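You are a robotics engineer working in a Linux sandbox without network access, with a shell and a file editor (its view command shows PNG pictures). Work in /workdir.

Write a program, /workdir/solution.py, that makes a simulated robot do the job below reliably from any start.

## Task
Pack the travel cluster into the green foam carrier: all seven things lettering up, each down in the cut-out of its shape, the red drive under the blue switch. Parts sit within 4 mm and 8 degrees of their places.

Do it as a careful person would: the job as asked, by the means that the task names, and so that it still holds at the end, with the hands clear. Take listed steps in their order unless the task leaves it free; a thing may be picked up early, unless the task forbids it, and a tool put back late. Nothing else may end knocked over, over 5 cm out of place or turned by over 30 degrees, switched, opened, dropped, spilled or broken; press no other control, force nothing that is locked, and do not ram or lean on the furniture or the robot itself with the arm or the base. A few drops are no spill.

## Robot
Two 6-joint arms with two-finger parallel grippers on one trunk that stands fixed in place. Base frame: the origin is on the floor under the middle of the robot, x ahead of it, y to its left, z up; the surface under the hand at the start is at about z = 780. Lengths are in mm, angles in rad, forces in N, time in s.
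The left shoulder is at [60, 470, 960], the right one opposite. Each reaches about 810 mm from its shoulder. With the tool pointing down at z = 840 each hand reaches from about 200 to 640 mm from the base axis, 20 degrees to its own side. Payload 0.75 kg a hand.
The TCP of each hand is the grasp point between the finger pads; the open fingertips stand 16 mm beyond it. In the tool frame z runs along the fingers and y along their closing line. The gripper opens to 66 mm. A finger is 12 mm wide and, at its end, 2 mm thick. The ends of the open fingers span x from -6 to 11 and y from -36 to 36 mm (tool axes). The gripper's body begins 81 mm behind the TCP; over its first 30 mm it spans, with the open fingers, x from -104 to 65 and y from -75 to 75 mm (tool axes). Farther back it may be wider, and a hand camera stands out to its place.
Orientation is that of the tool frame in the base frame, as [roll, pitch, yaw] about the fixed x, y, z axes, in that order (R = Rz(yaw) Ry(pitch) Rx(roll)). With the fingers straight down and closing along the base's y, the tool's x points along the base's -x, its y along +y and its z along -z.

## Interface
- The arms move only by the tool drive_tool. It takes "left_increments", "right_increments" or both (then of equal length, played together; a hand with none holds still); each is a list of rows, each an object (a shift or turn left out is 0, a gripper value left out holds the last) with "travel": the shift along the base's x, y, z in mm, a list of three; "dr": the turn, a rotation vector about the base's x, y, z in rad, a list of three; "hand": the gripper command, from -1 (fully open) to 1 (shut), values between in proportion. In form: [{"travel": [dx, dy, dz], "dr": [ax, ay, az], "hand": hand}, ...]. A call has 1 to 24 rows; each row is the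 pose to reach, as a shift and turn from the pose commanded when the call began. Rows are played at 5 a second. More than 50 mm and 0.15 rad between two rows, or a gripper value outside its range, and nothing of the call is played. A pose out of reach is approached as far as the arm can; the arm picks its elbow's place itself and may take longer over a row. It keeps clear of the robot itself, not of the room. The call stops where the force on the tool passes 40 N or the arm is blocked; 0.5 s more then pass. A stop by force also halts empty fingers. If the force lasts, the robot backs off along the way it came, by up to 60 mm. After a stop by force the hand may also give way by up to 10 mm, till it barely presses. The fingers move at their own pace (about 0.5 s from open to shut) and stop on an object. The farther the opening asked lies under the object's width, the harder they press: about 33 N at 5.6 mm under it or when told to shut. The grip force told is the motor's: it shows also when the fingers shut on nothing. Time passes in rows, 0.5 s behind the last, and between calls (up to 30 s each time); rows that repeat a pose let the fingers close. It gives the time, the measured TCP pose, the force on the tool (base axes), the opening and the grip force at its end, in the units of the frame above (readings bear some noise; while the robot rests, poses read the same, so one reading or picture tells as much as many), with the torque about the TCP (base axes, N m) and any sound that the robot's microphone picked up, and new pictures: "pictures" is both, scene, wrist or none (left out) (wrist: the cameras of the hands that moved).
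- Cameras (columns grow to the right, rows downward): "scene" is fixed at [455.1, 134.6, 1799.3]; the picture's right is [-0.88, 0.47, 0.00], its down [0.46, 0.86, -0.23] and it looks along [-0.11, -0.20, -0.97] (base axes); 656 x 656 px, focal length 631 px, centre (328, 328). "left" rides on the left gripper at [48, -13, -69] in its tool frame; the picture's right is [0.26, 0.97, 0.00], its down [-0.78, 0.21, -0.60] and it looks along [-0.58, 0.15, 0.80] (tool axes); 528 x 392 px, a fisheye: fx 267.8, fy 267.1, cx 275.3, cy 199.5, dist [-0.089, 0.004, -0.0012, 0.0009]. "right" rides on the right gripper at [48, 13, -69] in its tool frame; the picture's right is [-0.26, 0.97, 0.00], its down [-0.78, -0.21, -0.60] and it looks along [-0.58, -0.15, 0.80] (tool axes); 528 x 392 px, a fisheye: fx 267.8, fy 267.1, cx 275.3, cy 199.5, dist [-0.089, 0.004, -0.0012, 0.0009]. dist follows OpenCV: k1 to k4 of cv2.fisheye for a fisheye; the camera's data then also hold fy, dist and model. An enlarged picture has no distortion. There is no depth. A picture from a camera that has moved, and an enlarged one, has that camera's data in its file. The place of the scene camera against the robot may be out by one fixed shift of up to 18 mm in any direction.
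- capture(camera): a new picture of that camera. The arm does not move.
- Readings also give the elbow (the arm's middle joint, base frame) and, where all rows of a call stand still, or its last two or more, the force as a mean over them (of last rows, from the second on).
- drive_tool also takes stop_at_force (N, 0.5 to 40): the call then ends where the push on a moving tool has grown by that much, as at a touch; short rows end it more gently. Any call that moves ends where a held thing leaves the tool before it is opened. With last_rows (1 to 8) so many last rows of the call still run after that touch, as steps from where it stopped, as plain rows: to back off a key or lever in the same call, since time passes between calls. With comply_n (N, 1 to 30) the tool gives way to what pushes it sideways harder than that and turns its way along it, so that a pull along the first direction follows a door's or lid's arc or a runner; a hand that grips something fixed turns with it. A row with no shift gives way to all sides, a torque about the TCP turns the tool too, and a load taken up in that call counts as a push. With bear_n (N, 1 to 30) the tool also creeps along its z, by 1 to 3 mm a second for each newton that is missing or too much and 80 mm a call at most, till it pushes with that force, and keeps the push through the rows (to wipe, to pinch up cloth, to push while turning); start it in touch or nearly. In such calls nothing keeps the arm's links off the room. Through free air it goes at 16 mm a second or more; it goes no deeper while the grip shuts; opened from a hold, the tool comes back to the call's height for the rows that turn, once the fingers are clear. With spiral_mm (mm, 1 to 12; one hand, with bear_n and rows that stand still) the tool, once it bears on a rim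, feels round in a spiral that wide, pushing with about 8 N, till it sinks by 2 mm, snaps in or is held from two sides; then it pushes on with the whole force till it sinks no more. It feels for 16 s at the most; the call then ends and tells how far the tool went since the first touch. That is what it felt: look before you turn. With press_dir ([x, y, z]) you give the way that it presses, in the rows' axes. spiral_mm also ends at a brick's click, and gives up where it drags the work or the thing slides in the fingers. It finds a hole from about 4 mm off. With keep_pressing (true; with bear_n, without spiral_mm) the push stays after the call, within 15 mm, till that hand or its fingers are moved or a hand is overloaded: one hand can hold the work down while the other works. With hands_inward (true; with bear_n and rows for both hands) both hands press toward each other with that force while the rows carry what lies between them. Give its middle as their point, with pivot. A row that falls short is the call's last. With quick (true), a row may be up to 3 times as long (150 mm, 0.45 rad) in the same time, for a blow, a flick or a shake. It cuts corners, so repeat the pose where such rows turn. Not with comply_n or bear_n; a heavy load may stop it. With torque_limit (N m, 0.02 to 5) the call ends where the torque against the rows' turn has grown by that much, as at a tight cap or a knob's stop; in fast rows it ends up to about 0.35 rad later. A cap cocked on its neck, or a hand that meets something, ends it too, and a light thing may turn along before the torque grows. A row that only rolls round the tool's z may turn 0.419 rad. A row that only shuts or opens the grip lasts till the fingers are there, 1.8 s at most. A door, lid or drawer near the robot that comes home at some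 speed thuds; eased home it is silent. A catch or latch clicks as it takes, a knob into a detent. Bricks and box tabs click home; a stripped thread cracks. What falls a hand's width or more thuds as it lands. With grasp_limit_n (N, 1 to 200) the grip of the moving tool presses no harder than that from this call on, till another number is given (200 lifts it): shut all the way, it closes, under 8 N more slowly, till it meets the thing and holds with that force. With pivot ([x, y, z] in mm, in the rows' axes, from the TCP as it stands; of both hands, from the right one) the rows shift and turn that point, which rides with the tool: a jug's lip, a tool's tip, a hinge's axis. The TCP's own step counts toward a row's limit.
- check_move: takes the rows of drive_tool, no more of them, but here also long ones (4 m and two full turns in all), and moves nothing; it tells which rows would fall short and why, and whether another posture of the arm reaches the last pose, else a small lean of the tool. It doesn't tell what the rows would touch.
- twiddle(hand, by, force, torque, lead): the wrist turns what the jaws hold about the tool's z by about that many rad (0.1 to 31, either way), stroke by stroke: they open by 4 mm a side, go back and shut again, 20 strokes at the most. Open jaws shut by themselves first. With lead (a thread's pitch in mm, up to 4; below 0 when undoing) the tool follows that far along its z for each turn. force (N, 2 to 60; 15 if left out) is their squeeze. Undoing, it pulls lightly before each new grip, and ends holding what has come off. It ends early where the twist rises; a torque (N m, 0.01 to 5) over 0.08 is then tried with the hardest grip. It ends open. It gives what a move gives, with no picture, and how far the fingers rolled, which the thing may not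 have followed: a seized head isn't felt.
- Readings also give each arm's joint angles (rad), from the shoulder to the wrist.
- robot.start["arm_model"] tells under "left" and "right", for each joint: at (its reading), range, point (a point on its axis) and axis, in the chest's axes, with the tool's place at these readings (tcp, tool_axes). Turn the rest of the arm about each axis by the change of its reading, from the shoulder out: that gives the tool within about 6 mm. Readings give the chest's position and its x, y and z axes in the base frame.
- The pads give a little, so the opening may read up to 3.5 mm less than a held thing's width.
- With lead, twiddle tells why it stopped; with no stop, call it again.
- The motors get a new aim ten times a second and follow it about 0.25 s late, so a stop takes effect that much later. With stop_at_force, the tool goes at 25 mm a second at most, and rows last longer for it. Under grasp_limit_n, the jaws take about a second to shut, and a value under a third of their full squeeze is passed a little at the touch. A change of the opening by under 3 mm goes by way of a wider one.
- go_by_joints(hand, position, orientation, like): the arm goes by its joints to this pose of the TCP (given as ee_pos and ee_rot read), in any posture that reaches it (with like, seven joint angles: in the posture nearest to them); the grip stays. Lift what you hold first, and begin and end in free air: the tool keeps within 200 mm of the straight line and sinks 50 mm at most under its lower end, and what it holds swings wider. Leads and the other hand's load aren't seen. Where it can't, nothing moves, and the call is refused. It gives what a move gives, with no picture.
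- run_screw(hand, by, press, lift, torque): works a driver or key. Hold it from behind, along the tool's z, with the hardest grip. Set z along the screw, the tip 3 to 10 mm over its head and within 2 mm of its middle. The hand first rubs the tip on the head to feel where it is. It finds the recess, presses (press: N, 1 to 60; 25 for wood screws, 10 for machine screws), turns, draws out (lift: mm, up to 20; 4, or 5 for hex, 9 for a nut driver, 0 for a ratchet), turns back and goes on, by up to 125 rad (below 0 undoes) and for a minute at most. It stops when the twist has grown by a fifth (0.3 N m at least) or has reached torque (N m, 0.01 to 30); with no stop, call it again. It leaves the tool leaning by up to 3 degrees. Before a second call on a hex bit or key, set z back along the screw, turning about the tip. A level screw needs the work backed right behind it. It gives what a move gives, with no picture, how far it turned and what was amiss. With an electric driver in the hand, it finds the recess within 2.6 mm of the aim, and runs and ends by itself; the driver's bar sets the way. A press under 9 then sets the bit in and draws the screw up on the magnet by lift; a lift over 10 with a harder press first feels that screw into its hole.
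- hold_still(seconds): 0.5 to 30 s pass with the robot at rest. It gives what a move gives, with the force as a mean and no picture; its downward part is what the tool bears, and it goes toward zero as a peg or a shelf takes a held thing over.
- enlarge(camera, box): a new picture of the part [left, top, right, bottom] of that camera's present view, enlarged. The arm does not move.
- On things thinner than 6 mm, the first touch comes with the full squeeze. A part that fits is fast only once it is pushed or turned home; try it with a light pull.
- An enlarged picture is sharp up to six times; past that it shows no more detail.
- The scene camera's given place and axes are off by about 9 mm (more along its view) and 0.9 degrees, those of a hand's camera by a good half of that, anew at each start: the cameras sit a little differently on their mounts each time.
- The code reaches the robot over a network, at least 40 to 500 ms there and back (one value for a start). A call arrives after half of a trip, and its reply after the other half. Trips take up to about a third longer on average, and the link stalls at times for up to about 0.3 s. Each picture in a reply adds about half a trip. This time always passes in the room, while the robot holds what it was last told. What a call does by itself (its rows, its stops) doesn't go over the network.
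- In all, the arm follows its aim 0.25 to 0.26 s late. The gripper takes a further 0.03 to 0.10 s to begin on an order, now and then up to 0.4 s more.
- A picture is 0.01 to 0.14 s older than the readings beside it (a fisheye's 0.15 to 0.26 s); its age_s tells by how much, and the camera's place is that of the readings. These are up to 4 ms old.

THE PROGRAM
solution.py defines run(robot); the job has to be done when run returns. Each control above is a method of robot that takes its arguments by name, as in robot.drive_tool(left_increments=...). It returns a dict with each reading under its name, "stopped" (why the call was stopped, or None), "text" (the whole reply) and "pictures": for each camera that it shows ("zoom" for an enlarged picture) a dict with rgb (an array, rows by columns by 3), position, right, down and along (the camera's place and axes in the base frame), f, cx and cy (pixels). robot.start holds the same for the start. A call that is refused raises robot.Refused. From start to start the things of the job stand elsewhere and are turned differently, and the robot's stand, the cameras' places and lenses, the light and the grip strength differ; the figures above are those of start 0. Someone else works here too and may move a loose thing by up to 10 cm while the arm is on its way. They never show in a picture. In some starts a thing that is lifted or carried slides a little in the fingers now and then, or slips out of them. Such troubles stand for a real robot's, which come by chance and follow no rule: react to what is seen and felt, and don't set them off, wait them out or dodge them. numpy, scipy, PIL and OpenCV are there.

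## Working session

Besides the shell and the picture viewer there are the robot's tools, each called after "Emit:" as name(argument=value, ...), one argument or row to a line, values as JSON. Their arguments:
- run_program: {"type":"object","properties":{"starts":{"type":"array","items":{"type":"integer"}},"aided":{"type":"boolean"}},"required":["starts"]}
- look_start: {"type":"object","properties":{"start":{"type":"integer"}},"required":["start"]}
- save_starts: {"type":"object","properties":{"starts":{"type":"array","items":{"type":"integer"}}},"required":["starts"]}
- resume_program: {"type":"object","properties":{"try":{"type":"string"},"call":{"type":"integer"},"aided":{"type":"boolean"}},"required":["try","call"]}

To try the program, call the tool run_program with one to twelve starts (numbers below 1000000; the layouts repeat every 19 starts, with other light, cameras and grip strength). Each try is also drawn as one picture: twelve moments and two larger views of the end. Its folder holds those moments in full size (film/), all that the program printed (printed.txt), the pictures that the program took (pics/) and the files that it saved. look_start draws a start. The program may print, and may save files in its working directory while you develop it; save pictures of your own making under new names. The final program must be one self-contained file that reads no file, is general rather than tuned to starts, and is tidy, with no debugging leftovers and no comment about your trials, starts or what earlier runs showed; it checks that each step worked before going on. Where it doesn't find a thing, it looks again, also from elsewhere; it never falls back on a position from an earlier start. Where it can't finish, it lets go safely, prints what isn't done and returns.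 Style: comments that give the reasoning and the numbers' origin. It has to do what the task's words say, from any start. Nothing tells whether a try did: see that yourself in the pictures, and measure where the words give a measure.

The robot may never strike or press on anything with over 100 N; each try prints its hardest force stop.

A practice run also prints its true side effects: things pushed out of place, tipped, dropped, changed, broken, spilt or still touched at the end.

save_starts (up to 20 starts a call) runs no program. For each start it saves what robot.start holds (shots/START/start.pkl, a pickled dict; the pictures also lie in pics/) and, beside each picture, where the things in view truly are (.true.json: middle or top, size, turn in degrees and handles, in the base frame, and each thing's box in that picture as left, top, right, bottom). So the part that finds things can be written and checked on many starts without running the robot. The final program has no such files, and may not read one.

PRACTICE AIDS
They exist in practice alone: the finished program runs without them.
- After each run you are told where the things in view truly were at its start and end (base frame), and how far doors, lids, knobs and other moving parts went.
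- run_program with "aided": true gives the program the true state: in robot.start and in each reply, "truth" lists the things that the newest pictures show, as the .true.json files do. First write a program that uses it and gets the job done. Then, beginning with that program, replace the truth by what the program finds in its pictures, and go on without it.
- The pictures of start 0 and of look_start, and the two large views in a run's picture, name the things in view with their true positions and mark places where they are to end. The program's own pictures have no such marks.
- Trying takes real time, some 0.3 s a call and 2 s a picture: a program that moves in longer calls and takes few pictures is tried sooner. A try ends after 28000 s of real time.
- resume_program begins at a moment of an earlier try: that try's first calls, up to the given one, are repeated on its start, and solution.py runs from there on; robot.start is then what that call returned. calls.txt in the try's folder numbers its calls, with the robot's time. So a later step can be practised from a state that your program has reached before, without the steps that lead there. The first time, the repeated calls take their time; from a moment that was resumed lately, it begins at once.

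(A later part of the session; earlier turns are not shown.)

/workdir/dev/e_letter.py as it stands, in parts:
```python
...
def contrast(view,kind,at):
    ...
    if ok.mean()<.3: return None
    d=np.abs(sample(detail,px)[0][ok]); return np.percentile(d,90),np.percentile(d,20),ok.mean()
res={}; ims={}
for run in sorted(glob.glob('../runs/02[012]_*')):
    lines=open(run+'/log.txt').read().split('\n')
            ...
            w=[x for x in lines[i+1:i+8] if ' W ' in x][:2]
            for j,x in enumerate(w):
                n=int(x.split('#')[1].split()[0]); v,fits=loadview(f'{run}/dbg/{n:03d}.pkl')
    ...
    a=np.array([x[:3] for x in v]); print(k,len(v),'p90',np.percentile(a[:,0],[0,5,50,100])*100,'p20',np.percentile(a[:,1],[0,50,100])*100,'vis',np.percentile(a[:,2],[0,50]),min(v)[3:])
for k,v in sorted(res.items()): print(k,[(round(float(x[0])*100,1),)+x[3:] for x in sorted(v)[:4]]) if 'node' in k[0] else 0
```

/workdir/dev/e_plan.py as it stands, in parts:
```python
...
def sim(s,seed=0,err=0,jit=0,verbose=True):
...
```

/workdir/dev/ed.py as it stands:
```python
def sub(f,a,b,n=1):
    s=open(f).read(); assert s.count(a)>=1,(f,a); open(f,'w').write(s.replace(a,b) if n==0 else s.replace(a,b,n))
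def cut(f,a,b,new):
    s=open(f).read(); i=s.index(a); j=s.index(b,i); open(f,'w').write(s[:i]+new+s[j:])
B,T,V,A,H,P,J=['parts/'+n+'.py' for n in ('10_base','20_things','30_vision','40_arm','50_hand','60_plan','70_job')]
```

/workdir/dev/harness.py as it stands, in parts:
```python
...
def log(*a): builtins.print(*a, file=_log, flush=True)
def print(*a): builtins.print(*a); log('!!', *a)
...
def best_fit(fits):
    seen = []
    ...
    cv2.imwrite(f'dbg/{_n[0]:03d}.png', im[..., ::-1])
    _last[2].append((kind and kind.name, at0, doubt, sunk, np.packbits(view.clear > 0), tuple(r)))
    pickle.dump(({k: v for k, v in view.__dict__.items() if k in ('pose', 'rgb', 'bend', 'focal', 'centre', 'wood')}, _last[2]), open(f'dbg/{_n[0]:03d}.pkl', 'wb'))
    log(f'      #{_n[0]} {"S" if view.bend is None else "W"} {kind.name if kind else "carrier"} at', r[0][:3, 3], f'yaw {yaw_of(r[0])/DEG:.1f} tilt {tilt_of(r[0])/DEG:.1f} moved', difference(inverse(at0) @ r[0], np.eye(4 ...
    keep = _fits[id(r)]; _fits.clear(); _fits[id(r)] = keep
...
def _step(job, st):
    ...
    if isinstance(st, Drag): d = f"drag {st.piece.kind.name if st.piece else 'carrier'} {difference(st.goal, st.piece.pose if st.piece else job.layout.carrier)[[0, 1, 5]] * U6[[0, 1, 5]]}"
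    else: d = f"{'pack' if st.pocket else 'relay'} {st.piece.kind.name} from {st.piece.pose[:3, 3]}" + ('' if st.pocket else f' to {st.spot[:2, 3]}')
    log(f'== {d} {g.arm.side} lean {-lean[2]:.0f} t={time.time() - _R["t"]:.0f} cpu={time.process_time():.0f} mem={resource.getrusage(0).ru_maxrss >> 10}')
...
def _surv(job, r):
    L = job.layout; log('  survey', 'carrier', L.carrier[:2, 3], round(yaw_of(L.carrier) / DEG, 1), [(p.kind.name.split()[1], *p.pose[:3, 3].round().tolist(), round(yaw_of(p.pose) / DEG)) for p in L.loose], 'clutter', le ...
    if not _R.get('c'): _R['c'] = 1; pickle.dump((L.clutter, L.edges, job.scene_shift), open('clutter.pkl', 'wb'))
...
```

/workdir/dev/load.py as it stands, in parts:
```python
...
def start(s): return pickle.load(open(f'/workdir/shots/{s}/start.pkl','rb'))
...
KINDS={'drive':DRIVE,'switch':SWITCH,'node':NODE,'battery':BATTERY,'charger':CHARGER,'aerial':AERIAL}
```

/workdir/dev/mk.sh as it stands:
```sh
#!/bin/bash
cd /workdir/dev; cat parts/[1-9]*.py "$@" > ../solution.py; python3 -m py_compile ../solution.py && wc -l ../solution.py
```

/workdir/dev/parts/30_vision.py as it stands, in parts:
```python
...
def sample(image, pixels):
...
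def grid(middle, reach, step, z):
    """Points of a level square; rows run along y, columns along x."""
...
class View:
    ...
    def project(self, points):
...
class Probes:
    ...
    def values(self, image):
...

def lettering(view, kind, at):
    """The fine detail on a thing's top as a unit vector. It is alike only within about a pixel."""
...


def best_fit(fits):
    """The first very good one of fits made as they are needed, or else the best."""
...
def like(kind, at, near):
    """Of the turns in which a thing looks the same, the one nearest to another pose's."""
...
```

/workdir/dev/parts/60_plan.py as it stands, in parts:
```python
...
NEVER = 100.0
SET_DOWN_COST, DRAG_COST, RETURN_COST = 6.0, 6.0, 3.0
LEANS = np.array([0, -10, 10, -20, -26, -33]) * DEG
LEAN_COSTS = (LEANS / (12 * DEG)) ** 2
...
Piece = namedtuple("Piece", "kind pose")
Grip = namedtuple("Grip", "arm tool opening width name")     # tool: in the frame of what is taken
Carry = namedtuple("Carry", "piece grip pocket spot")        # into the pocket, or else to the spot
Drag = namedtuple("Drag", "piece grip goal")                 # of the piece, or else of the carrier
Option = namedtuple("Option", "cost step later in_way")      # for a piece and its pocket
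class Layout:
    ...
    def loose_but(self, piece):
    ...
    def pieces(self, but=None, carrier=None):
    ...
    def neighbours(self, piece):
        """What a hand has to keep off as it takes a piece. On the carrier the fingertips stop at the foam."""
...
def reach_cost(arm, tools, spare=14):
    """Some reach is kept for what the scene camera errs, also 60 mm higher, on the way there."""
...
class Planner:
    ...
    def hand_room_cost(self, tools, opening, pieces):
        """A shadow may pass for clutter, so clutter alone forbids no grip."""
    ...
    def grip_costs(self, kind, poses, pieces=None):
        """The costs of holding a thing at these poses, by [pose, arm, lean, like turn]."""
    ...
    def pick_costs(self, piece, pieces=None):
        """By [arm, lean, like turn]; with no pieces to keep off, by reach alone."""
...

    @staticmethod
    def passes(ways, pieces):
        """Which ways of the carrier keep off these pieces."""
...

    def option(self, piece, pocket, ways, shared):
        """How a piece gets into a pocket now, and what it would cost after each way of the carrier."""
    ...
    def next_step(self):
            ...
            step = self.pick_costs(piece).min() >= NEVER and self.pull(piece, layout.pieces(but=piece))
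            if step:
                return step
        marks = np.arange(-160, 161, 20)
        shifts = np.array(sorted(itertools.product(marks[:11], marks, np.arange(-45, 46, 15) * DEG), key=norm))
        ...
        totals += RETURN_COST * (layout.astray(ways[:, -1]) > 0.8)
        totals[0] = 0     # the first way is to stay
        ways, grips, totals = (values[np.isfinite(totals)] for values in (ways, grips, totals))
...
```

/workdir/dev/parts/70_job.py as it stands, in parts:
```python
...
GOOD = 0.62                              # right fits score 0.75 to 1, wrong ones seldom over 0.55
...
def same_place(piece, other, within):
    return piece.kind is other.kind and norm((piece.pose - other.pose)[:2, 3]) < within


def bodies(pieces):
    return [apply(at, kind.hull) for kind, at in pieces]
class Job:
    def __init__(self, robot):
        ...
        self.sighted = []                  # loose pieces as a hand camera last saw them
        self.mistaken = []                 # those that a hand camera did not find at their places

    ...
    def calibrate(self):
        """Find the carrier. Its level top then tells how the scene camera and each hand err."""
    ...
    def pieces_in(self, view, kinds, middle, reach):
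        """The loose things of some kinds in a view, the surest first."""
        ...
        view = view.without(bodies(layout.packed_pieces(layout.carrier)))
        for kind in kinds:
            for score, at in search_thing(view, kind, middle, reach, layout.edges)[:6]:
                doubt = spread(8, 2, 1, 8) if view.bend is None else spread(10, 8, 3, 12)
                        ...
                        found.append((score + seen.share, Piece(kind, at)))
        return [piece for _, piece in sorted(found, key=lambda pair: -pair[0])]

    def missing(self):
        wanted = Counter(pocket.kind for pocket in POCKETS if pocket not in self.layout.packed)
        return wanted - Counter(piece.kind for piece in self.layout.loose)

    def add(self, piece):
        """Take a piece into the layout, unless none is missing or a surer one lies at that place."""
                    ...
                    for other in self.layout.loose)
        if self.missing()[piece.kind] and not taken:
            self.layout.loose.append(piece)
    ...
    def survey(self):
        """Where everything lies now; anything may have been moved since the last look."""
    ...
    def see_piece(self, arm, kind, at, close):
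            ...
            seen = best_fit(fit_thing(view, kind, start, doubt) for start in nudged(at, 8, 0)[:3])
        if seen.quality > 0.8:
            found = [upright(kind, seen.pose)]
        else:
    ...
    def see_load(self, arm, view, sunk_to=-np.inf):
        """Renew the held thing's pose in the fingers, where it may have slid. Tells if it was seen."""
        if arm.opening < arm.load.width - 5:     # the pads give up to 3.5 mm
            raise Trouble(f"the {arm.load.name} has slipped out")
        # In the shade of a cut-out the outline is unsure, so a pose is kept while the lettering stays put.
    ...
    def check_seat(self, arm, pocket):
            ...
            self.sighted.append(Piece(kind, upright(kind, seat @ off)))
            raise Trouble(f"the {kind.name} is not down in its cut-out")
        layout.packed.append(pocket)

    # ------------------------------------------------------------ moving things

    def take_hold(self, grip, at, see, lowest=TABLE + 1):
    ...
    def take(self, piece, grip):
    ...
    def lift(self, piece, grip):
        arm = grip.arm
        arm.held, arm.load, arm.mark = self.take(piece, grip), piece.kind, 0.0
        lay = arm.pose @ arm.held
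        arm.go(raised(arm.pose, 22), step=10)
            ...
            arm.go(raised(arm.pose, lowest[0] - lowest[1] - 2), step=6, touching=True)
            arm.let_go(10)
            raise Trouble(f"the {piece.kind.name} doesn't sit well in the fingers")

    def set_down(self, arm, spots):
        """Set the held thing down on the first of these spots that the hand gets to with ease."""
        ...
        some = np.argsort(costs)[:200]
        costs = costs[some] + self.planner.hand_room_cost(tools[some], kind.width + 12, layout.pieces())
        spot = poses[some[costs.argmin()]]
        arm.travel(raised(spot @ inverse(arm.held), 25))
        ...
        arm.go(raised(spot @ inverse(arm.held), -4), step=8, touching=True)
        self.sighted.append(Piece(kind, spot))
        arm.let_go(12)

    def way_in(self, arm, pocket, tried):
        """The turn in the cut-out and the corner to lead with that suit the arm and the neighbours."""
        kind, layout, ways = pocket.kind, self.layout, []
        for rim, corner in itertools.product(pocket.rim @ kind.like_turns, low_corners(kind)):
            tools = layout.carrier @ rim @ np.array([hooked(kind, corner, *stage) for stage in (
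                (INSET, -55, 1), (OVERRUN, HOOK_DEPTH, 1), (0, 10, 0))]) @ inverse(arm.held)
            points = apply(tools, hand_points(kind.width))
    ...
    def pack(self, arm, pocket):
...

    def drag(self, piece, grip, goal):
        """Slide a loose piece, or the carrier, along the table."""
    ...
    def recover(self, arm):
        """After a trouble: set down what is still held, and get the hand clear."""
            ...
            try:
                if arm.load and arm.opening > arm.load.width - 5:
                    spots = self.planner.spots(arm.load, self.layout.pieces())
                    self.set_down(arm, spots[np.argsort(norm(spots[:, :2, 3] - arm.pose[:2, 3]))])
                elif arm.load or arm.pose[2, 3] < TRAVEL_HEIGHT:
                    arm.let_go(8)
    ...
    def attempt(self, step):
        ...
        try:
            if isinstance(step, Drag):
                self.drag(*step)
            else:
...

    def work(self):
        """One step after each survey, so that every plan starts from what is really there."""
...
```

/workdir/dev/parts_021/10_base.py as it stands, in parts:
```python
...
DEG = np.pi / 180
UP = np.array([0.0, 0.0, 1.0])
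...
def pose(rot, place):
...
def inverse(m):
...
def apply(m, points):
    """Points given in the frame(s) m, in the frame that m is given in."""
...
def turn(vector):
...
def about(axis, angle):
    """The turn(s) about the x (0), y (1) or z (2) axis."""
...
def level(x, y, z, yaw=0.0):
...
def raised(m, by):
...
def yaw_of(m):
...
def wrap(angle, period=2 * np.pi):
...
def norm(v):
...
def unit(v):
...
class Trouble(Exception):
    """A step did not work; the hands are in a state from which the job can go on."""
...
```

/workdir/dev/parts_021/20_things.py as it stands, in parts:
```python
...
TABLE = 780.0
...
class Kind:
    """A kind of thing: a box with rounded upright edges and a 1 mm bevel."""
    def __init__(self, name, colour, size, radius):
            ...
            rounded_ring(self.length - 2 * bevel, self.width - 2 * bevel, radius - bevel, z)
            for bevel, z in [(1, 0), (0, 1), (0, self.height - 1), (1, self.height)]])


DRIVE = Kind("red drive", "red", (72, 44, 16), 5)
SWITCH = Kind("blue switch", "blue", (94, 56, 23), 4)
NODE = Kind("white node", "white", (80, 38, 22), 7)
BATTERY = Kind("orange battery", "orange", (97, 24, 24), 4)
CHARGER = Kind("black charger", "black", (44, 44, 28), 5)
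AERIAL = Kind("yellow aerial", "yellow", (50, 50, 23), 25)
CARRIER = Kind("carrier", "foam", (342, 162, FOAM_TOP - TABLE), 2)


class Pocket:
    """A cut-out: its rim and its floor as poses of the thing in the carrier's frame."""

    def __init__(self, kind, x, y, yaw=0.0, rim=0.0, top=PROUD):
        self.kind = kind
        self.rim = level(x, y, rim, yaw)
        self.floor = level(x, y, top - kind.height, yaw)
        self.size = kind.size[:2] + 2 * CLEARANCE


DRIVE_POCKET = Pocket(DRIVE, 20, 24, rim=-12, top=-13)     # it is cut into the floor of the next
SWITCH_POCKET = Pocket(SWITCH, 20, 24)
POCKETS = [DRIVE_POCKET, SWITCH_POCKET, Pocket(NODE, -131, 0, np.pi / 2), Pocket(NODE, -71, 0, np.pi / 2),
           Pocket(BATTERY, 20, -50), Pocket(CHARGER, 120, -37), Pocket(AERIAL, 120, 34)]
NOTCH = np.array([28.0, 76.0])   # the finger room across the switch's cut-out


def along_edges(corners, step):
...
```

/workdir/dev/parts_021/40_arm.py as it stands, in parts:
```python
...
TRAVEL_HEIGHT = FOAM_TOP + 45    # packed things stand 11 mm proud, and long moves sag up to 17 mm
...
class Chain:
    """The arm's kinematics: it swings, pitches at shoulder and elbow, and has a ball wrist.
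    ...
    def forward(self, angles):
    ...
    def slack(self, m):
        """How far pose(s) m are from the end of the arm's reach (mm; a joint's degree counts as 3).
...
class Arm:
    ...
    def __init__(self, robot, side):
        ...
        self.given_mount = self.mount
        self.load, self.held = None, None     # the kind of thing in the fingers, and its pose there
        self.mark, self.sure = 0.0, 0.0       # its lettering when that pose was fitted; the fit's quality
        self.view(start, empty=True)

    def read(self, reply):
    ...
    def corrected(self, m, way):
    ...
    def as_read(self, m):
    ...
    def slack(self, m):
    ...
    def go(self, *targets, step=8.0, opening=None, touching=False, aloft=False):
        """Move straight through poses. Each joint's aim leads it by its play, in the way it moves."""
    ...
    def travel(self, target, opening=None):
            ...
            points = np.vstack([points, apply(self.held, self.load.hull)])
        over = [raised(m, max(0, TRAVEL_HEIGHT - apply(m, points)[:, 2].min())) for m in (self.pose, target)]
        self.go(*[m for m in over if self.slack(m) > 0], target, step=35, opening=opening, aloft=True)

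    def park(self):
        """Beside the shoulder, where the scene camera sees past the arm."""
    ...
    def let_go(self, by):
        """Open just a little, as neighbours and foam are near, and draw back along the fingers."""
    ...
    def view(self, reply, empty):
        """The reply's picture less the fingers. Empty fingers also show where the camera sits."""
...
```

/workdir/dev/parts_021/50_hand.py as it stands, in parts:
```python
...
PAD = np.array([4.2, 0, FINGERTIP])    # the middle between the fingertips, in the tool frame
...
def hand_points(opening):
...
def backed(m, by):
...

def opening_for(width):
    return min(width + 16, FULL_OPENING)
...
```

View /tmp/a.png

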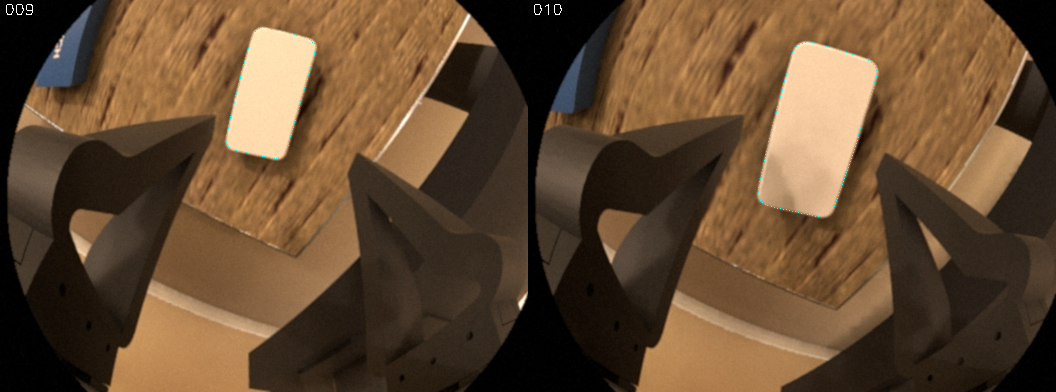

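```bash
cd /workdir/runs; sed -n 23,36p 020_start83/log.txt | cut -c1-190; sed -n 12,30p 020_start83/calls.txt | cut -c1-260; ls 020_start83/film | head -20; ls 020_start83/pics | head -30
```

```text
== pack white node from [372.8 302.5 779.6] left lean -0 t=37 cpu=5 mem=196
    go left [371.6 306.6 882.6] miss [ 2.8 -2.5  4.9 -1.5 -1.3  0.3] open 54.1 
      #5 W white node at [377.2 305.1 779.4] yaw 106.5 tilt 0.4 moved [ 1.3 -4.9 -0.2 -0.2 -0.3  0.4] q 1.00 149 n1
    go left [375.9 309.  833.4] miss [-1.4  1.5 -2.2  0.2  0.2 -0.2] open 54.1 
      #6 W white node at [378.1 305.5 780.2] yaw 106.6 tilt 1.5 moved [ 0.2 -1.1  0.8 -1.4  0.4  0.2] q 1.00 176 n1
    go left [376.3 309.5 808.2] miss [ 0.9 -1.2  1.6 -0.1 -0.2 -0.1] open 54.1 
    go left [375.8 310.5 828.5] miss [ 1.6 -1.2  1.3 -0.2 -0.2  0. ] open 36.9 
      #7 W white node at [376.  306.6 800.8] yaw 106.4 tilt 0.5 moved [ 0.3  0.4 -0.3 -0.2 -0.3 -0.2] q 0.95 108 n1
  -- insert corner [-1  1]
!! the left arm was stopped: stopped in row 8 (left hand): the held thing left the tool; the commanded pose is now the measured one
    go left [390.9 280.  926.6] miss [ 2.5  0.4 -2.1  0.   0.1  0.2] open 8.0 
    go left [ 224.2  516.9 1115.9] miss [-1.4  3.5 -3.2  1.6 -1.8 -0.4] open 66.0 
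      #8 S carrier at [526.5  67.  814. ] yaw -32.7 tilt 0.6 moved [-0.   0.  -0.   0.3 -0.6 -0. ] q 1.00 601 n1
      #8 S red drive at [ 394.3 -190.9  779.5] yaw 68.0 tilt 0.3 moved [ 0.2 -0.2 -0.5  0.3  0.1  2. ] q 1.00 167 n1
12 40.1 s drive_tool
13 41.7 s drive_tool
14 42.6 s drive_tool
15 44.3 s drive_tool
16 45.6 s drive_tool
17 46.8 s drive_tool
18 47.6 s drive_tool
19 49.9 s drive_tool
20 51.0 s drive_tool
21 52.6 s drive_tool
22 58.1 s drive_tool
23 58.2 s capture
24 67.1 s drive_tool
25 68.1 s drive_tool
26 68.9 s drive_tool
27 70.5 s drive_tool
28 71.3 s drive_tool
29 72.3 s drive_tool
30 73.9 s drive_tool
00_0s.png
01_44s.png
02_104s.png
03_157s.png
04_231s.png
05_329s.png
06_471s.png
07_582s.png
08_666s.png
09_763s.png
10_893s.png
11_957s.png
000_left.json
000_left.png
000_right.json
000_right.png
000_scene.json
000_scene.png
004_scene.json
004_scene.png
007_left.json
007_left.png
011_right.json
011_right.png
014_scene.json
014_scene.png
017_left.json
017_left.png
019_left.json
019_left.png
024_left.json
024_left.png
031_scene.json
031_scene.png
035_left.json
035_left.png
037_left.json
037_left.png
043_left.json
043_left.png
051_scene.json
051_scene.png
```

View /workdir/runs/020_start83/film.png

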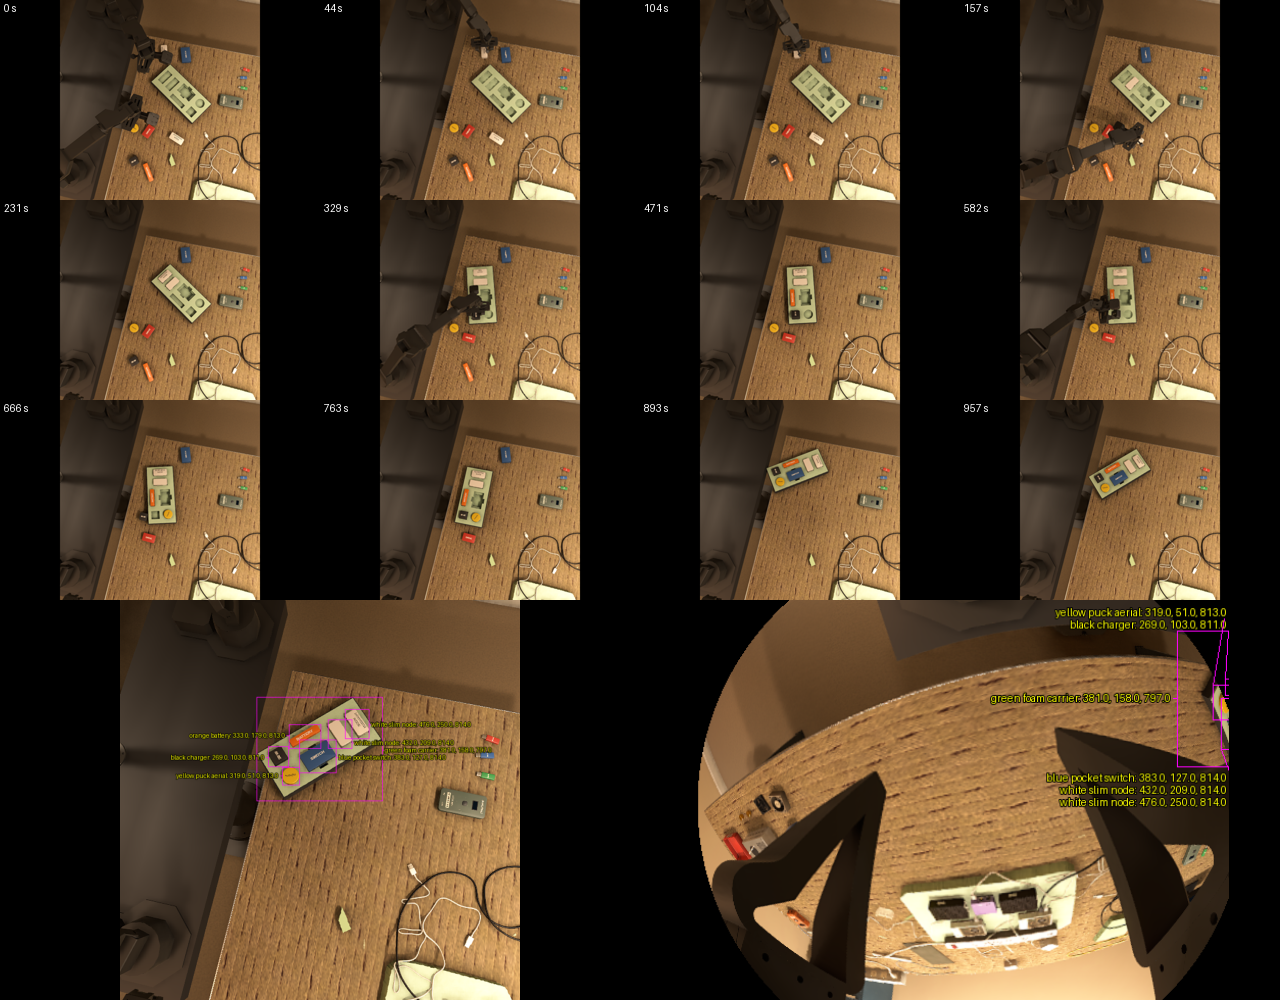

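```bash
cd /workdir/dev; python3 - <<'E'
s=open('e_letter.py').read()
s=s[:s.index("for k,v in sorted(res.items()): print(k,[")]
s=s.replace("np.percentile(d,90)","np.percentile(d,97)").replace("02[012]_*","02[12]_*")
s=s.replace("""            for j,x in enumerate(w):""","""            e=next((j for j in range(i+1,len(lines)) if lines[j].startswith('==') or 'inserted True' in lines[j]),None)
            if e and 'inserted' in lines[e]: w+=[x for x in lines[e:e+6] if ' W ' in x][:1]
            for j,x in enumerate(w):""")
s=s.replace("sorted(glob.glob('../runs/02[12]_*'))","sorted(glob.glob('../runs/02[12]_*')+glob.glob('../runs/020_start8[03]'))")
open('e_letter.py','w').write(s)
E
python3 e_letter.py; python3 - <<'E'
exec(open('/workdir/dev/load.py').read())
r=start(0)
for h in ('left','right'):
    c=Chain(r['arm_model'][h],pose(np.transpose(r["chest axes"]), r["chest position"])); print(c.limits.T/DEG,c.hand)
E
```

```text
('black charger', 0) 26 p90 [12.09 14.72 18.   19.63] p20 [0.05 0.08 0.15] vis [1. 1.] ('21_start79', 37)
('black charger', 1) 25 p90 [13.98 15.26 19.45 22.5 ] p20 [0.04 0.07 0.13] vis [1. 1.] ('22_start87', 47)
('black charger', 2) 20 p90 [12.24 16.29 18.92 22.52] p20 [0.04 0.08 0.14] vis [1. 1.] ('21_start79', 48)
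('blue switch', 0) 20 p90 [ 9.67  9.71 11.92 13.69] p20 [0.03 0.06 0.11] vis [1. 1.] ('22_start85', 89)
('blue switch', 1) 20 p90 [ 7.21  8.57 11.86 14.  ] p20 [0.03 0.06 0.11] vis [1. 1.] ('22_start85', 90)
('blue switch', 2) 17 p90 [11.24 11.33 12.11 13.32] p20 [0.04 0.06 0.11] vis [1. 1.] ('1_start102', 116)
('orange battery', 0) 26 p90 [7.21 7.34 9.08 9.98] p20 [0.1  0.13 0.25] vis [0.95 1.  ] ('21_start78', 78)
('orange battery', 1) 25 p90 [ 6.69  7.67  9.36 10.2 ] p20 [0.08 0.12 0.24] vis [1. 1.] ('21_start79', 12)
('orange battery', 2) 18 p90 [7.83 8.36 8.97 9.91] p20 [0.09 0.12 0.22] vis [1. 1.] ('21_start79', 23)
('red drive', 0) 27 p90 [ 7.3   7.93 10.49 12.58] p20 [0.04 0.06 0.12] vis [1. 1.] ('21_start79', 84)
('red drive', 1) 27 p90 [ 8.59  9.09 11.13 13.89] p20 [0.05 0.07 0.12] vis [1. 1.] ('21_start78', 51)
('red drive', 2) 18 p90 [ 9.02  9.77 11.59 13.97] p20 [0.07 0.08 0.13] vis [1. 1.] ('21_start79', 94)
('white node', 0) 45 p90 [ 1.04 12.37 15.71 22.53] p20 [0.05 0.12 0.25] vis [1. 1.] ('20_start83', 9)
('white node', 1) 43 p90 [ 0.93 12.21 17.55 25.12] p20 [0.07 0.14 0.22] vis [1. 1.] ('20_start83', 10)
('white node', 2) 35 p90 [ 1.36 12.58 16.93 20.84] p20 [0.06 0.12 0.24] vis [1. 1.] ('20_start83', 23)
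('yellow aerial', 0) 23 p90 [4.77 4.88 6.36 9.59] p20 [0.06 0.09 0.16] vis [1. 1.] ('21_start79', 25)
('yellow aerial', 1) 23 p90 [ 6.54  7.2   9.12 12.13] p20 [0.06 0.1  0.17] vis [1. 1.] ('21_start79', 26)
('yellow aerial', 2) 18 p90 [ 5.74  6.67  8.13 10.61] p20 [0.04 0.08 0.17] vis [1. 1.] ('21_start79', 35)
[[-175. -104.    2. -175. -105. -175.]
 [ 175.   70.  178.  175.  126.  175.]] 199.72423488400204
[[-175. -104.    2. -175. -105. -175.]
 [ 175.   70.  178.  175.  126.  175.]] 199.72315839681693
```

```bash
cd /workdir/dev; cp -r parts parts_022; cat > /tmp/e.py <<'E'
exec(open('/workdir/dev/ed.py').read())
# ---- things
sub(T,'''            for bevel, z in [(1, 0), (0, 1), (0, self.height - 1), (1, self.height)]])

''','''            for bevel, z in [(1, 0), (0, 1), (0, self.height - 1), (1, self.height)]])
        self.flat = self     # the same thing lying lettering up


class Lie(Kind):
    """A thing that rests on another face after a fall, or on its way back to lying lettering up.

    `rot` turns it so. A quarter turn that brings its x end to the top makes it the `next` kind."""

    def __init__(self, flat, rot, next_kind, next_yaw=0.0):
        size = np.round(np.abs(rot) @ flat.size)
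        super().__init__(flat.name, flat.colour, size, flat.radius if size[2] == flat.height else 2)
        self.flat, self.flat_pose = flat, pose(rot, UP * self.height / 2 - rot @ UP * flat.height / 2)
        self.hull = apply(self.flat_pose, flat.hull)
        self.next = next_kind
        self.next_pose = pose(about(1, np.pi / 2) @ about(2, next_yaw), [-self.length / 2, 0, self.height / 2])


def add_lies(kind):
    """On its end, a thing has its lettering toward x, as far as that is known."""
    kind.on_end = Lie(kind, about(1, np.pi / 2) @ about(2, np.pi), kind, np.pi)
    kind.on_end.period, kind.on_end.like_turns = 2 * np.pi, np.eye(4)[None]
    kind.blank = Lie(kind, about(0, np.pi), kind.on_end)
    kind.shapes = [kind, kind.on_end]     # those that differ in their outline
    if kind.length > kind.width > kind.height:
        kind.shapes.append(Lie(kind, about(0, np.pi / 2), kind.on_end, np.pi / 2))
    return kind

''')
for n in ('DRIVE','SWITCH','NODE','BATTERY','CHARGER','AERIAL'):
    s=open(T).read(); i=s.index(n+' = Kind('); j=s.index('\n',i); l=s[i:j]
    open(T,'w').write(s.replace(l,l.replace('= Kind(','= add_lies(Kind(')+')'))
# ---- vision
cut(V,'def lettering(','def best_fit(','''def top_detail(view, kind, at):
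    """The fine detail at points on a thing's top, and which of them are in view."""
    points = grid((0, 0), kind.length / 2, 0.5, kind.height).reshape(-1, 3)
    pixels = view.project(apply(at, points[gap_to(points[:, None] * [1, 1, 0], kind, np.eye(4)) < -3.5]))[None]
    grey = np.sqrt(view.light.mean(2))
    detail = cv2.GaussianBlur(grey, (0, 0), 1) - cv2.GaussianBlur(grey, (0, 0), 3)
    return sample(detail, pixels)[0], sample(view.clear, pixels)[0] > 0.99


def lettering(view, kind, at):
    """A thing's lettering as a unit vector. It is alike only within about a pixel."""
    return unit(top_detail(view, kind, at)[0])


def lettered(view, kind, at):
    """Whether a thing's top bears lettering. From close by, that gives 0.05 or more and a blank face 0.01."""
    detail, seen = top_detail(view, kind, at)
    return seen.mean() < 0.5 or np.percentile(np.abs(detail[seen]), 97) > 0.028


''')
# ---- arm
sub(A,'''        self.load, self.held = None, None     # the kind of thing in the fingers, and its pose there
''','''        self.load, self.held = None, None     # the kind of thing in the fingers, and its pose there
        self.held_width = 0.0
        self.travel_height = TRAVEL_HEIGHT
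''')
cut(A,'''        over = [raised(m, max(0, TRAVEL_HEIGHT''','''    def park(''','''        # The fingertips swing low while the hand changes its lean, so a large change is made in parts.
        parts = int(norm((self.pose - target)[2, :3]) / 0.5)
        path = self.chain.path(self.reading, self.as_read(target), 10) if parts else []
        way = [self.pose, *(self.corrected(self.chain.forward(path[len(path) * (part + 1) // (parts + 1)]), 1)
                            for part in range(parts)), target]
        over = [raised(m, max(0, self.travel_height - apply(m, points)[:, 2].min())) for m in way]
        self.go(*[m for m in over if self.slack(m) > 0], target, step=35, opening=opening, aloft=True)

    @property
    def holds(self):
        return self.load is not None and self.opening > self.held_width - 5     # the pads give up to 3.5 mm

''')
# ---- hand
sub(H,'''def opening_for(''','''def turning_grip(lie):
    """The tool in a lie's frame for a quarter turn. The hand holds the end that is or comes uppermost,
    and leans by 35 degrees while the thing lies and by 55 the other way while it stands: both leave
    the hand's body 20 mm over the table. A round thing is held across its middle."""
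    if lie is lie.flat.on_end:
        return lie.flat_pose @ turning_grip(lie.flat.blank)
    end = 8 if lie.round else lie.length / 2 - 6
    return pinch(np.array([end, 0, lie.height]), min(lie.height - 4, 15), 0.0, -35 * DEG)


def opening_for(''')
# ---- plan
sub(P,'''Drag = namedtuple(''','''Turn = namedtuple("Turn", "piece grip spot")                 # by a quarter, and down on the spot
Drag = namedtuple(''')
sub(P,'''    def option(self''','''    def low_costs(self, arm, tools, opening, pieces):
        """The costs of tool poses for a hand that may lean far, so that its whole length needs room."""
        costs = reach_cost(arm, tools) + reach_cost(arm, backed(tools, 75))
        for back in (0, 40, 80):
            costs[costs < NEVER] += self.hand_room_cost(backed(tools[costs < NEVER], back), opening, pieces)
        return costs

    def right(self, piece):
        """For a thing that is not lettering up: a quarter turn, or a move to where one can be made."""
        (kind, at), layout, best = piece, self.layout, (NEVER, None)
        opening, others = opening_for(kind.width), layout.pieces(but=piece)
        for new, tools in ((kind.next, [turning_grip(kind)]), (kind, [grip_on(kind, lean) for lean in LEANS[::3]])):
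            spots = (self.spots(new, others)[::5, None] @ new.like_turns).reshape(-1, 4, 4)
            if new is new.flat:
                onward = (self.grip_costs(new, spots).min(-1) + LEAN_COSTS).min((1, 2))
            else:     # a further move may come between, but a round thing on its rim cannot be held from above
                onward = np.min([self.low_costs(arm, spots @ turning_grip(new), opening_for(new.width), others)
                                 for arm in self.arms], 0)
                onward = onward + 2 * SET_DOWN_COST if new is kind else np.minimum(onward, NEVER if kind.round else 20)
            onward += norm(spots[:, :2, 3] - at[:2, 3]) / 100
            for arm, (number, tool) in itertools.product(self.arms, enumerate(tools)):
                name = (kind, arm.side, new is kind, number)
                picks = self.low_costs(arm, at @ kind.like_turns @ tool, opening, layout.neighbours(piece))
                if picks.min() < NEVER and len(spots):
                    ends = spots @ (tool if new is kind else inverse(kind.next_pose) @ tool)
                    costs = picks.min() + self.low_costs(arm, ends, opening, others) + onward + 5 * self.setbacks[name]
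                    grip = Grip(arm, kind.like_turns[picks.argmin()] @ tool, opening, kind.width, name)
                    spot = spots[costs.argmin()]
                    if costs.min() < best[0]:
                        best = costs.min(), Carry(piece, grip, None, spot) if new is kind else Turn(piece, grip, spot)
        return best[1]

    def option(self''')
sub(P,'''            if step:
                return step
        marks''','''            step = step or piece.kind is not piece.kind.flat and self.right(piece)
            if step:
                return step
        marks''')
sub(P,'''        totals[0] = 0 ''','''        totals[~self.passes(ways, [piece for piece in layout.loose if piece.kind is not piece.kind.flat])] = np.inf
        totals[0] = 0 ''')
# ---- job
sub(J,'return piece.kind is other.kind and','return piece.kind.flat is other.kind.flat and')
sub(J,'''        self.mistaken = [] ''','''        self.fallen = set()                # kinds that have left the fingers unplanned, and may lie on any face
        self.mistaken = [] ''')
sub(J,'''        for kind in kinds:
''','''        for kind in [shape for kind in kinds for shape in (kind.shapes if kind in self.fallen else [kind])]:
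''')
sub(J,'''        return [piece for _, piece in sorted(found, key=lambda pair: -pair[0])]
''','''        found = [piece for _, piece in sorted(found, key=lambda pair: -pair[0])]
        return [piece for rank, piece in enumerate(found) if not any(same_place(piece, other, 35) for other in found[:rank])]
''')
sub(J,'Counter(piece.kind for piece in self.layout.loose)','Counter(piece.kind.flat for piece in self.layout.loose)')
sub(J,'if self.missing()[piece.kind] and','if self.missing()[piece.kind.flat] and')
cut(J,'''        if seen.quality > 0.8:
            found = [upright''','''    @staticmethod
    def rim_height''','''        found = [] if seen.quality > 0.8 else self.pieces_in(view, [kind.flat], at[:3, 3], 140)
        found += [Piece(kind, upright(kind, seen.pose))] if seen.quality > GOOD else []
        if not found:
            self.mistaken.append(Piece(kind, at))
            raise Trouble(f"the {kind.name} is no longer where it was")
        lie, found = min(found, key=lambda piece: norm((piece.pose - at)[:2, 3]))
        lie, found = by_lettering(view, Piece(lie, like(lie, found, at)), seen.pose if seen.quality > 0.8 else found)
        if lie is not kind or norm((found - at)[:2, 3]) > 22 or abs(wrap(yaw_of(found) - yaw_of(at))) > 15 * DEG:
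            self.sighted.append(Piece(lie, found))
            raise Trouble(f"the {kind.name} lies otherwise than was planned for")
        return found

''')
sub(J,'''def bodies(pieces):''','''def by_lettering(view, piece, seen):
    """A piece as its lettering shows it to lie. If one on its end shows none, the next side is tried."""
    kind, flat = piece.kind, piece.kind.flat
    if kind is flat or kind is flat.blank:
        return Piece(flat if lettered(view, flat, seen) else flat.blank, piece.pose)
    if kind is flat.on_end and not lettered(view, flat, seen @ kind.flat_pose):
        return Piece(kind, piece.pose @ level(0, 0, 0, np.pi / 2 if kind.length == kind.width else np.pi))
    return piece


def bodies(pieces):''')
sub(J,'''        if arm.opening < arm.load.width - 5:     # the pads give up to 3.5 mm
''','''        if not arm.holds:
''')
sub(J,'''            raise Trouble(f"the {kind.name} is not down in its cut-out")
''','''            raise Trouble(f"the {kind.name} is not down in its cut-out")
        if seen.quality > GOOD and not lettered(view, kind, seen.pose):
            self.sighted.append(Piece(kind.blank, upright(kind, seat @ off)))
            raise Trouble(f"the {kind.name} is not lettering up")
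''')
sub(J,'''        arm.held, arm.load, arm.mark = self.take(piece, grip), piece.kind, 0.0
''','''        arm.held, arm.load, arm.held_width, arm.mark = self.take(piece, grip), piece.kind, grip.width, 0.0
''')
cut(J,'''        costs = costs[some] + self.planner.hand_room_cost''','''        spot = poses''','''        costs = costs[some] + self.planner.low_costs(arm, tools[some], arm.held_width + 12, layout.pieces())
''')
sub(J,'''        self.sighted.append(Piece(kind, spot))
        arm.let_go(12)
''','''        self.sighted.append(Piece(kind, spot))
        self.keep_over([Piece(kind, spot)] + layout.loose)
        arm.let_go(12)

    def keep_over(self, pieces):
        """Things on their ends stand higher than the hands' usual way."""
        for arm in self.arms:
            arm.travel_height = max([TRAVEL_HEIGHT] + [TABLE + kind.height + 35 for kind, _ in pieces])
''')
sub(J,'''                if arm.load and arm.opening > arm.load.width - 5:
''','''                if arm.holds:
''')
sub(J,'arm.pose[2, 3] < TRAVEL_HEIGHT','arm.pose[2, 3] < arm.travel_height')
cut(J,'''        try:
            if isinstance(step, Drag):''','''    def work(''','''        self.keep_over(self.layout.loose)
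        try:
            if isinstance(step, Drag):
                self.drag(*step)
            else:
                self.carry(step)
            arm.park()
        except (Trouble, self.robot.Refused) as trouble:
            print(trouble)
            self.planner.setbacks[step.grip.name] += 1
            if arm.load:
                self.fallen.add(arm.load.flat)
            self.recover(arm)

''')
sub(J,'''    def drag(self''','''    def carry(self, step):
        arm, kind = step.grip.arm, step.piece.kind
        self.lift(step.piece, step.grip)
        self.layout.loose = self.layout.loose_but(step.piece)
        if isinstance(step, Turn):
            arm.held = arm.held @ step.grip.tool @ inverse(turning_grip(kind)) @ kind.next_pose
            arm.load, arm.mark = kind.next, 0.0
            self.set_down(arm, step.spot[None])
        elif step.pocket:
            self.pack(arm, step.pocket)
        else:
            self.planner.set_downs[kind] += 1
            self.set_down(arm, step.spot[None])

    def drag(self''')
E
python3 /tmp/e.py; cat > /tmp/t.py <<'E'
exec(open('/workdir/dev/e_plan.py').read().split("if __name__")[0])
for k in KINDS.values():
    for l in k.shapes[1:]+[k.blank]:
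        t=turning_grip(l); t2=inverse(l.next_pose)@t
        lo=lambda t:apply(t,hand_points(40))[:,2]
        e=np.abs(np.sort(apply(l.next_pose,l.next.hull),0)-np.sort(l.hull,0)).max()
        print(k.name,l.size,'->',l.next.size,'hullerr %.2f'%e,'tips',apply(t,PAD),'body %.0f'%lo(t)[-len(BODY):].min(),'| after tips',apply(t2,PAD),'body %.0f'%lo(t2)[-len(BODY):].min(),'letter dir',(inverse(l.next_pose)@l.flat_pose)[:3,2].round())
E
python3 /tmp/t.py
```

```text
red drive [16. 44. 72.] -> [72. 44. 16.] hullerr 0.00 tips [-1.13  0.   59.61] body 62 | after tips [23.61  0.    6.87] body 33 letter dir [0. 0. 1.]
red drive [72. 16. 44.] -> [16. 44. 72.] hullerr 0.00 tips [21.5   0.   31.87] body 58 | after tips [-0.    9.87 57.5 ] body 60 letter dir [-1.  0.  0.]
red drive [72. 44. 16.] -> [16. 44. 72.] hullerr 0.00 tips [23.61  0.    6.87] body 33 | after tips [ 1.13  0.   59.61] body 62 letter dir [ 1. -0. -0.]
blue switch [23. 56. 94.] -> [94. 56. 23.] hullerr 0.00 tips [-0.63  0.   79.5 ] body 82 | after tips [32.5  -0.   10.87] body 37 letter dir [0. 0. 1.]
blue switch [94. 23. 56.] -> [23. 56. 94.] hullerr 0.00 tips [32.5   0.   43.87] body 70 | after tips [-0.   15.87 79.5 ] body 82 letter dir [-1.  0.  0.]
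blue switch [94. 56. 23.] -> [23. 56. 94.] hullerr 0.00 tips [32.5   0.   10.87] body 37 | after tips [ 0.63  0.   79.5 ] body 82 letter dir [ 1. -0. -0.]
white node [22. 38. 80.] -> [80. 38. 22.] hullerr 0.00 tips [-1.13  0.   65.5 ] body 68 | after tips [25.5  -0.    9.87] body 36 letter dir [0. 0. 1.]
white node [80. 22. 38.] -> [22. 38. 80.] hullerr 0.00 tips [25.5   0.   25.87] body 52 | after tips [-0.    6.87 65.5 ] body 68 letter dir [-1.  0.  0.]
white node [80. 38. 22.] -> [22. 38. 80.] hullerr 0.00 tips [25.5   0.    9.87] body 36 | after tips [ 1.13  0.   65.5 ] body 68 letter dir [ 1. -0. -0.]
orange battery [24. 24. 97.] -> [97. 24. 24.] hullerr 0.00 tips [-0.13  0.   82.5 ] body 85 | after tips [34.   -0.   11.87] body 38 letter dir [0. 0. 1.]
orange battery [97. 24. 24.] -> [24. 24. 97.] hullerr 0.00 tips [34.    0.   11.87] body 38 | after tips [ 0.13  0.   82.5 ] body 85 letter dir [ 1. -0. -0.]
black charger [28. 44. 44.] -> [44. 44. 28.] hullerr 0.00 tips [ 1.87  0.   29.5 ] body 32 | after tips [ 7.5   0.   15.87] body 42 letter dir [0. 0. 1.]
black charger [44. 44. 28.] -> [28. 44. 44.] hullerr 0.00 tips [ 7.5   0.   15.87] body 42 | after tips [-1.87  0.   29.5 ] body 32 letter dir [ 1. -0. -0.]
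yellow aerial [23. 50. 50.] -> [50. 50. 23.] hullerr 0.00 tips [-0.63 -0.   24.5 ] body 27 | after tips [-0.5  -0.   10.87] body 37 letter dir [0. 0. 1.]
yellow aerial [50. 50. 23.] -> [23. 50. 50.] hullerr 0.00 tips [-0.5   0.   10.87] body 37 | after tips [ 0.63  0.   24.5 ] body 27 letter dir [ 1. -0. -0.]
```

```bash
cd /workdir/dev; cat > /tmp/e.py <<'E'
exec(open('/workdir/dev/ed.py').read())
sub(J,'''            arm.let_go(10)
            raise Trouble(f"the {piece.kind.name} doesn't''','''            arm.let_go(10)
            self.fallen.add(piece.kind.flat)
            raise Trouble(f"the {piece.kind.name} doesn't''')
sub(J,'''            arm.load, arm.mark = kind.next, 0.0
''','''            arm.load, arm.mark = kind.next, 0.0
            self.fallen.add(kind.flat)
''')
sub('harness.py','''    else: d = f"{'pack' if''','''    elif isinstance(st, Turn): d = f"turn {st.piece.kind.name} {st.piece.kind.size} from {st.piece.pose[:3, 3]} to {st.spot[:2, 3]} {yaw_of(st.spot) / DEG:.0f}"
    else: d = f"{'pack' if''')
sub('harness.py','''[(p.kind.name.split()[1], *p.pose''','''[(p.kind.name.split()[1] + ('' if p.kind is p.kind.flat else str(p.kind.size)), *p.pose''')
sub('harness.py',"_last[2].append((kind and kind.name,","_last[2].append((kind and kind.name + ('' if kind is kind.flat else str(kind.size)),")
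sub('harness.py','''{kind.name if kind else "carrier"} at''','''{kind.name + ("" if kind is kind.flat else str(kind.size)) if kind else "carrier"} at''')
E
python3 /tmp/e.py; cat > flip.py <<'E'

# ---- dev: lay things on wrong faces first
_lettered, _tg, _work = lettered, turning_grip, Job.work
_F = {}
def lettered(view, kind, at):
    r = _lettered(view, kind, at); d, s = top_detail(view, kind, at)
    log(f'        lettered {kind.name} {r} {np.percentile(np.abs(d[s]), 97) if s.any() else 0:.3f} vis {s.mean():.2f}')
    return (not r) if _F.get('kind') is kind else r
def turning_grip(lie):
    return lie.next_pose @ _tg(lie.next) if lie is _F.get('fake') else _tg(lie)
def _upset(job, kind, side):
    L = job.layout; keep = kind.blank.next, kind.blank.next_pose
    job.survey(); piece = [p for p in L.loose if p.kind is kind][0]
    _F['kind'] = kind; job.sighted = [Piece(kind.blank, piece.pose)]
    if side:
        goal = kind.shapes[2] if len(kind.shapes) > 2 else kind.blank
        fake = _F['fake'] = Lie(kind, about(2, -np.pi / 2) @ kind.on_end.flat_pose[:3, :3], goal, np.pi)
        fake.period, fake.like_turns = 2 * np.pi, np.eye(4)[None]
        kind.blank.next, kind.blank.next_pose = fake, kind.blank.next_pose @ level(0, 0, 0, np.pi / 2)
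    turns = 0
    for _ in range(6):
        job.survey(); odd = [p for p in L.loose if p.kind is not p.kind.flat and p.kind.flat is kind]
        st = odd and job.planner.right(odd[0])
        if not st: log('!! upset: no step'); break
        n = sum(job.planner.setbacks.values()); job.attempt(st)
        turns += isinstance(st, Turn) and n == sum(job.planner.setbacks.values())
        if turns == 2: break
    kind.blank.next, kind.blank.next_pose = keep; _F.clear(); job.sighted = []; job.fallen.add(kind); job.planner.setbacks.clear()
    log('!! UPSET DONE', kind.name, side, turns)
_cal = Job.calibrate
def _cal2(job):
    _cal(job)
    y = job.layout.carrier[1, 3]; x = job.layout.carrier[0, 3]
    cases = {(469, 111): (NODE, 0), (457, 110): (CHARGER, 0), (415, -45): (SWITCH, 0), (440, 234): (BATTERY, 1), (527, 67): (AERIAL, 0),
             (376, 142): (NODE, 1), (443, -27): (DRIVE, 0), (441, -62): (BATTERY, 0), (489, 34): (DRIVE, 1), (510, 17): (SWITCH, 1)}
    kind, side = cases[min(cases, key=lambda c: np.hypot(c[0] - x, c[1] - y) + 30 * (c == (457, 110)) * 0)]
    _upset(job, kind, side)
Job.calibrate = _cal2
def _work2(job):
    job.calibrate(); Job.calibrate = lambda job: None
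    ns = job.planner.next_step
    def nxt():
        kinds = job.fallen
        if any(p.kind in kinds for p in job.layout.packed): raise Trouble('test over')
        mine = [p for p in job.layout.loose if p.kind.flat in kinds]
        if mine and all(p.kind is p.kind.flat for p in mine):
            if _R.get('turned'): raise Trouble('test over: flat again')
            for p in mine:
                c = job.planner.pick_costs(p, job.layout.neighbours(p))
                if not _R.get(('seen', *np.round(p.pose[:2, 3] / 60))) and c.min() < NEVER:
                    _R[('seen', *np.round(p.pose[:2, 3] / 60))] = 1
                    return Carry(p, job.planner.grip(p.kind, c), None, p.pose)
            raise Trouble('test over: nothing odd seen')
        st = ns(); _R['turned'] = _R.get('turned') or isinstance(st, Turn); return st
    job.planner.next_step = nxt
    _work(job)
Job.work = _work2
E
./mk.sh harness.py flip.py; cat > /tmp/t.py <<'E'
src=open('/workdir/dev/e_plan.py').read().split("if __name__")[0].split("    for n in range(25):")[0]+"    return P,L\n"
exec(src)
for s in range(0,19,2):
    P,L=sim(s,1,2,0); out=[]; t0=time.time()
    i=s%7; p=L.loose[i]; L.loose[i]=Piece(p.kind.blank,p.pose)
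    for _ in range(6):
        p=L.loose[i]
        if p.kind is p.kind.flat: break
        st=P.right(p)
        if st is None: out.append('NONE'); break
        out.append(f"{type(st).__name__}:{st.grip.arm.side[0]}{st.spot[:2,3].round()}{yaw_of(st.spot)/DEG:.0f}")
        L.loose[i]=Piece(p.kind.next if isinstance(st,Turn) else p.kind,st.spot)
    print(s,p.kind.name,f'{time.time()-t0:.1f}s',*out)
E
python3 /tmp/t.py
```

```text
1999 ../solution.py
0 red drive 0.8s Turn:r[ 338. -192.]135 Turn:r[ 338. -192.]90
2 white node 0.6s Turn:l[338. 304.]68 Turn:l[338. 304.]-23
4 orange battery 0.8s Turn:r[ 466. -272.]112 Turn:r[ 482. -272.]-113
6 yellow aerial 0.7s Turn:r[ 306. -368.]68 Turn:r[ 306. -384.]0
8 blue switch 0.4s Turn:l[466. 288.]-113 Turn:l[482. 256.]68
10 white node 0.4s Turn:r[498. -48.]90 Turn:l[514. 128.]68
12 black charger 0.3s Turn:r[514. -80.]112 Turn:l[498. -64.]158
14 red drive 0.8s Turn:r[ 338. -272.]-45 Turn:r[ 338. -240.]112
16 white node 0.9s Turn:l[274. 112.]-135 Turn:l[290. 128.]68
18 orange battery 0.8s Turn:r[ 354. -384.]-90 Turn:r[ 354. -384.]90
```

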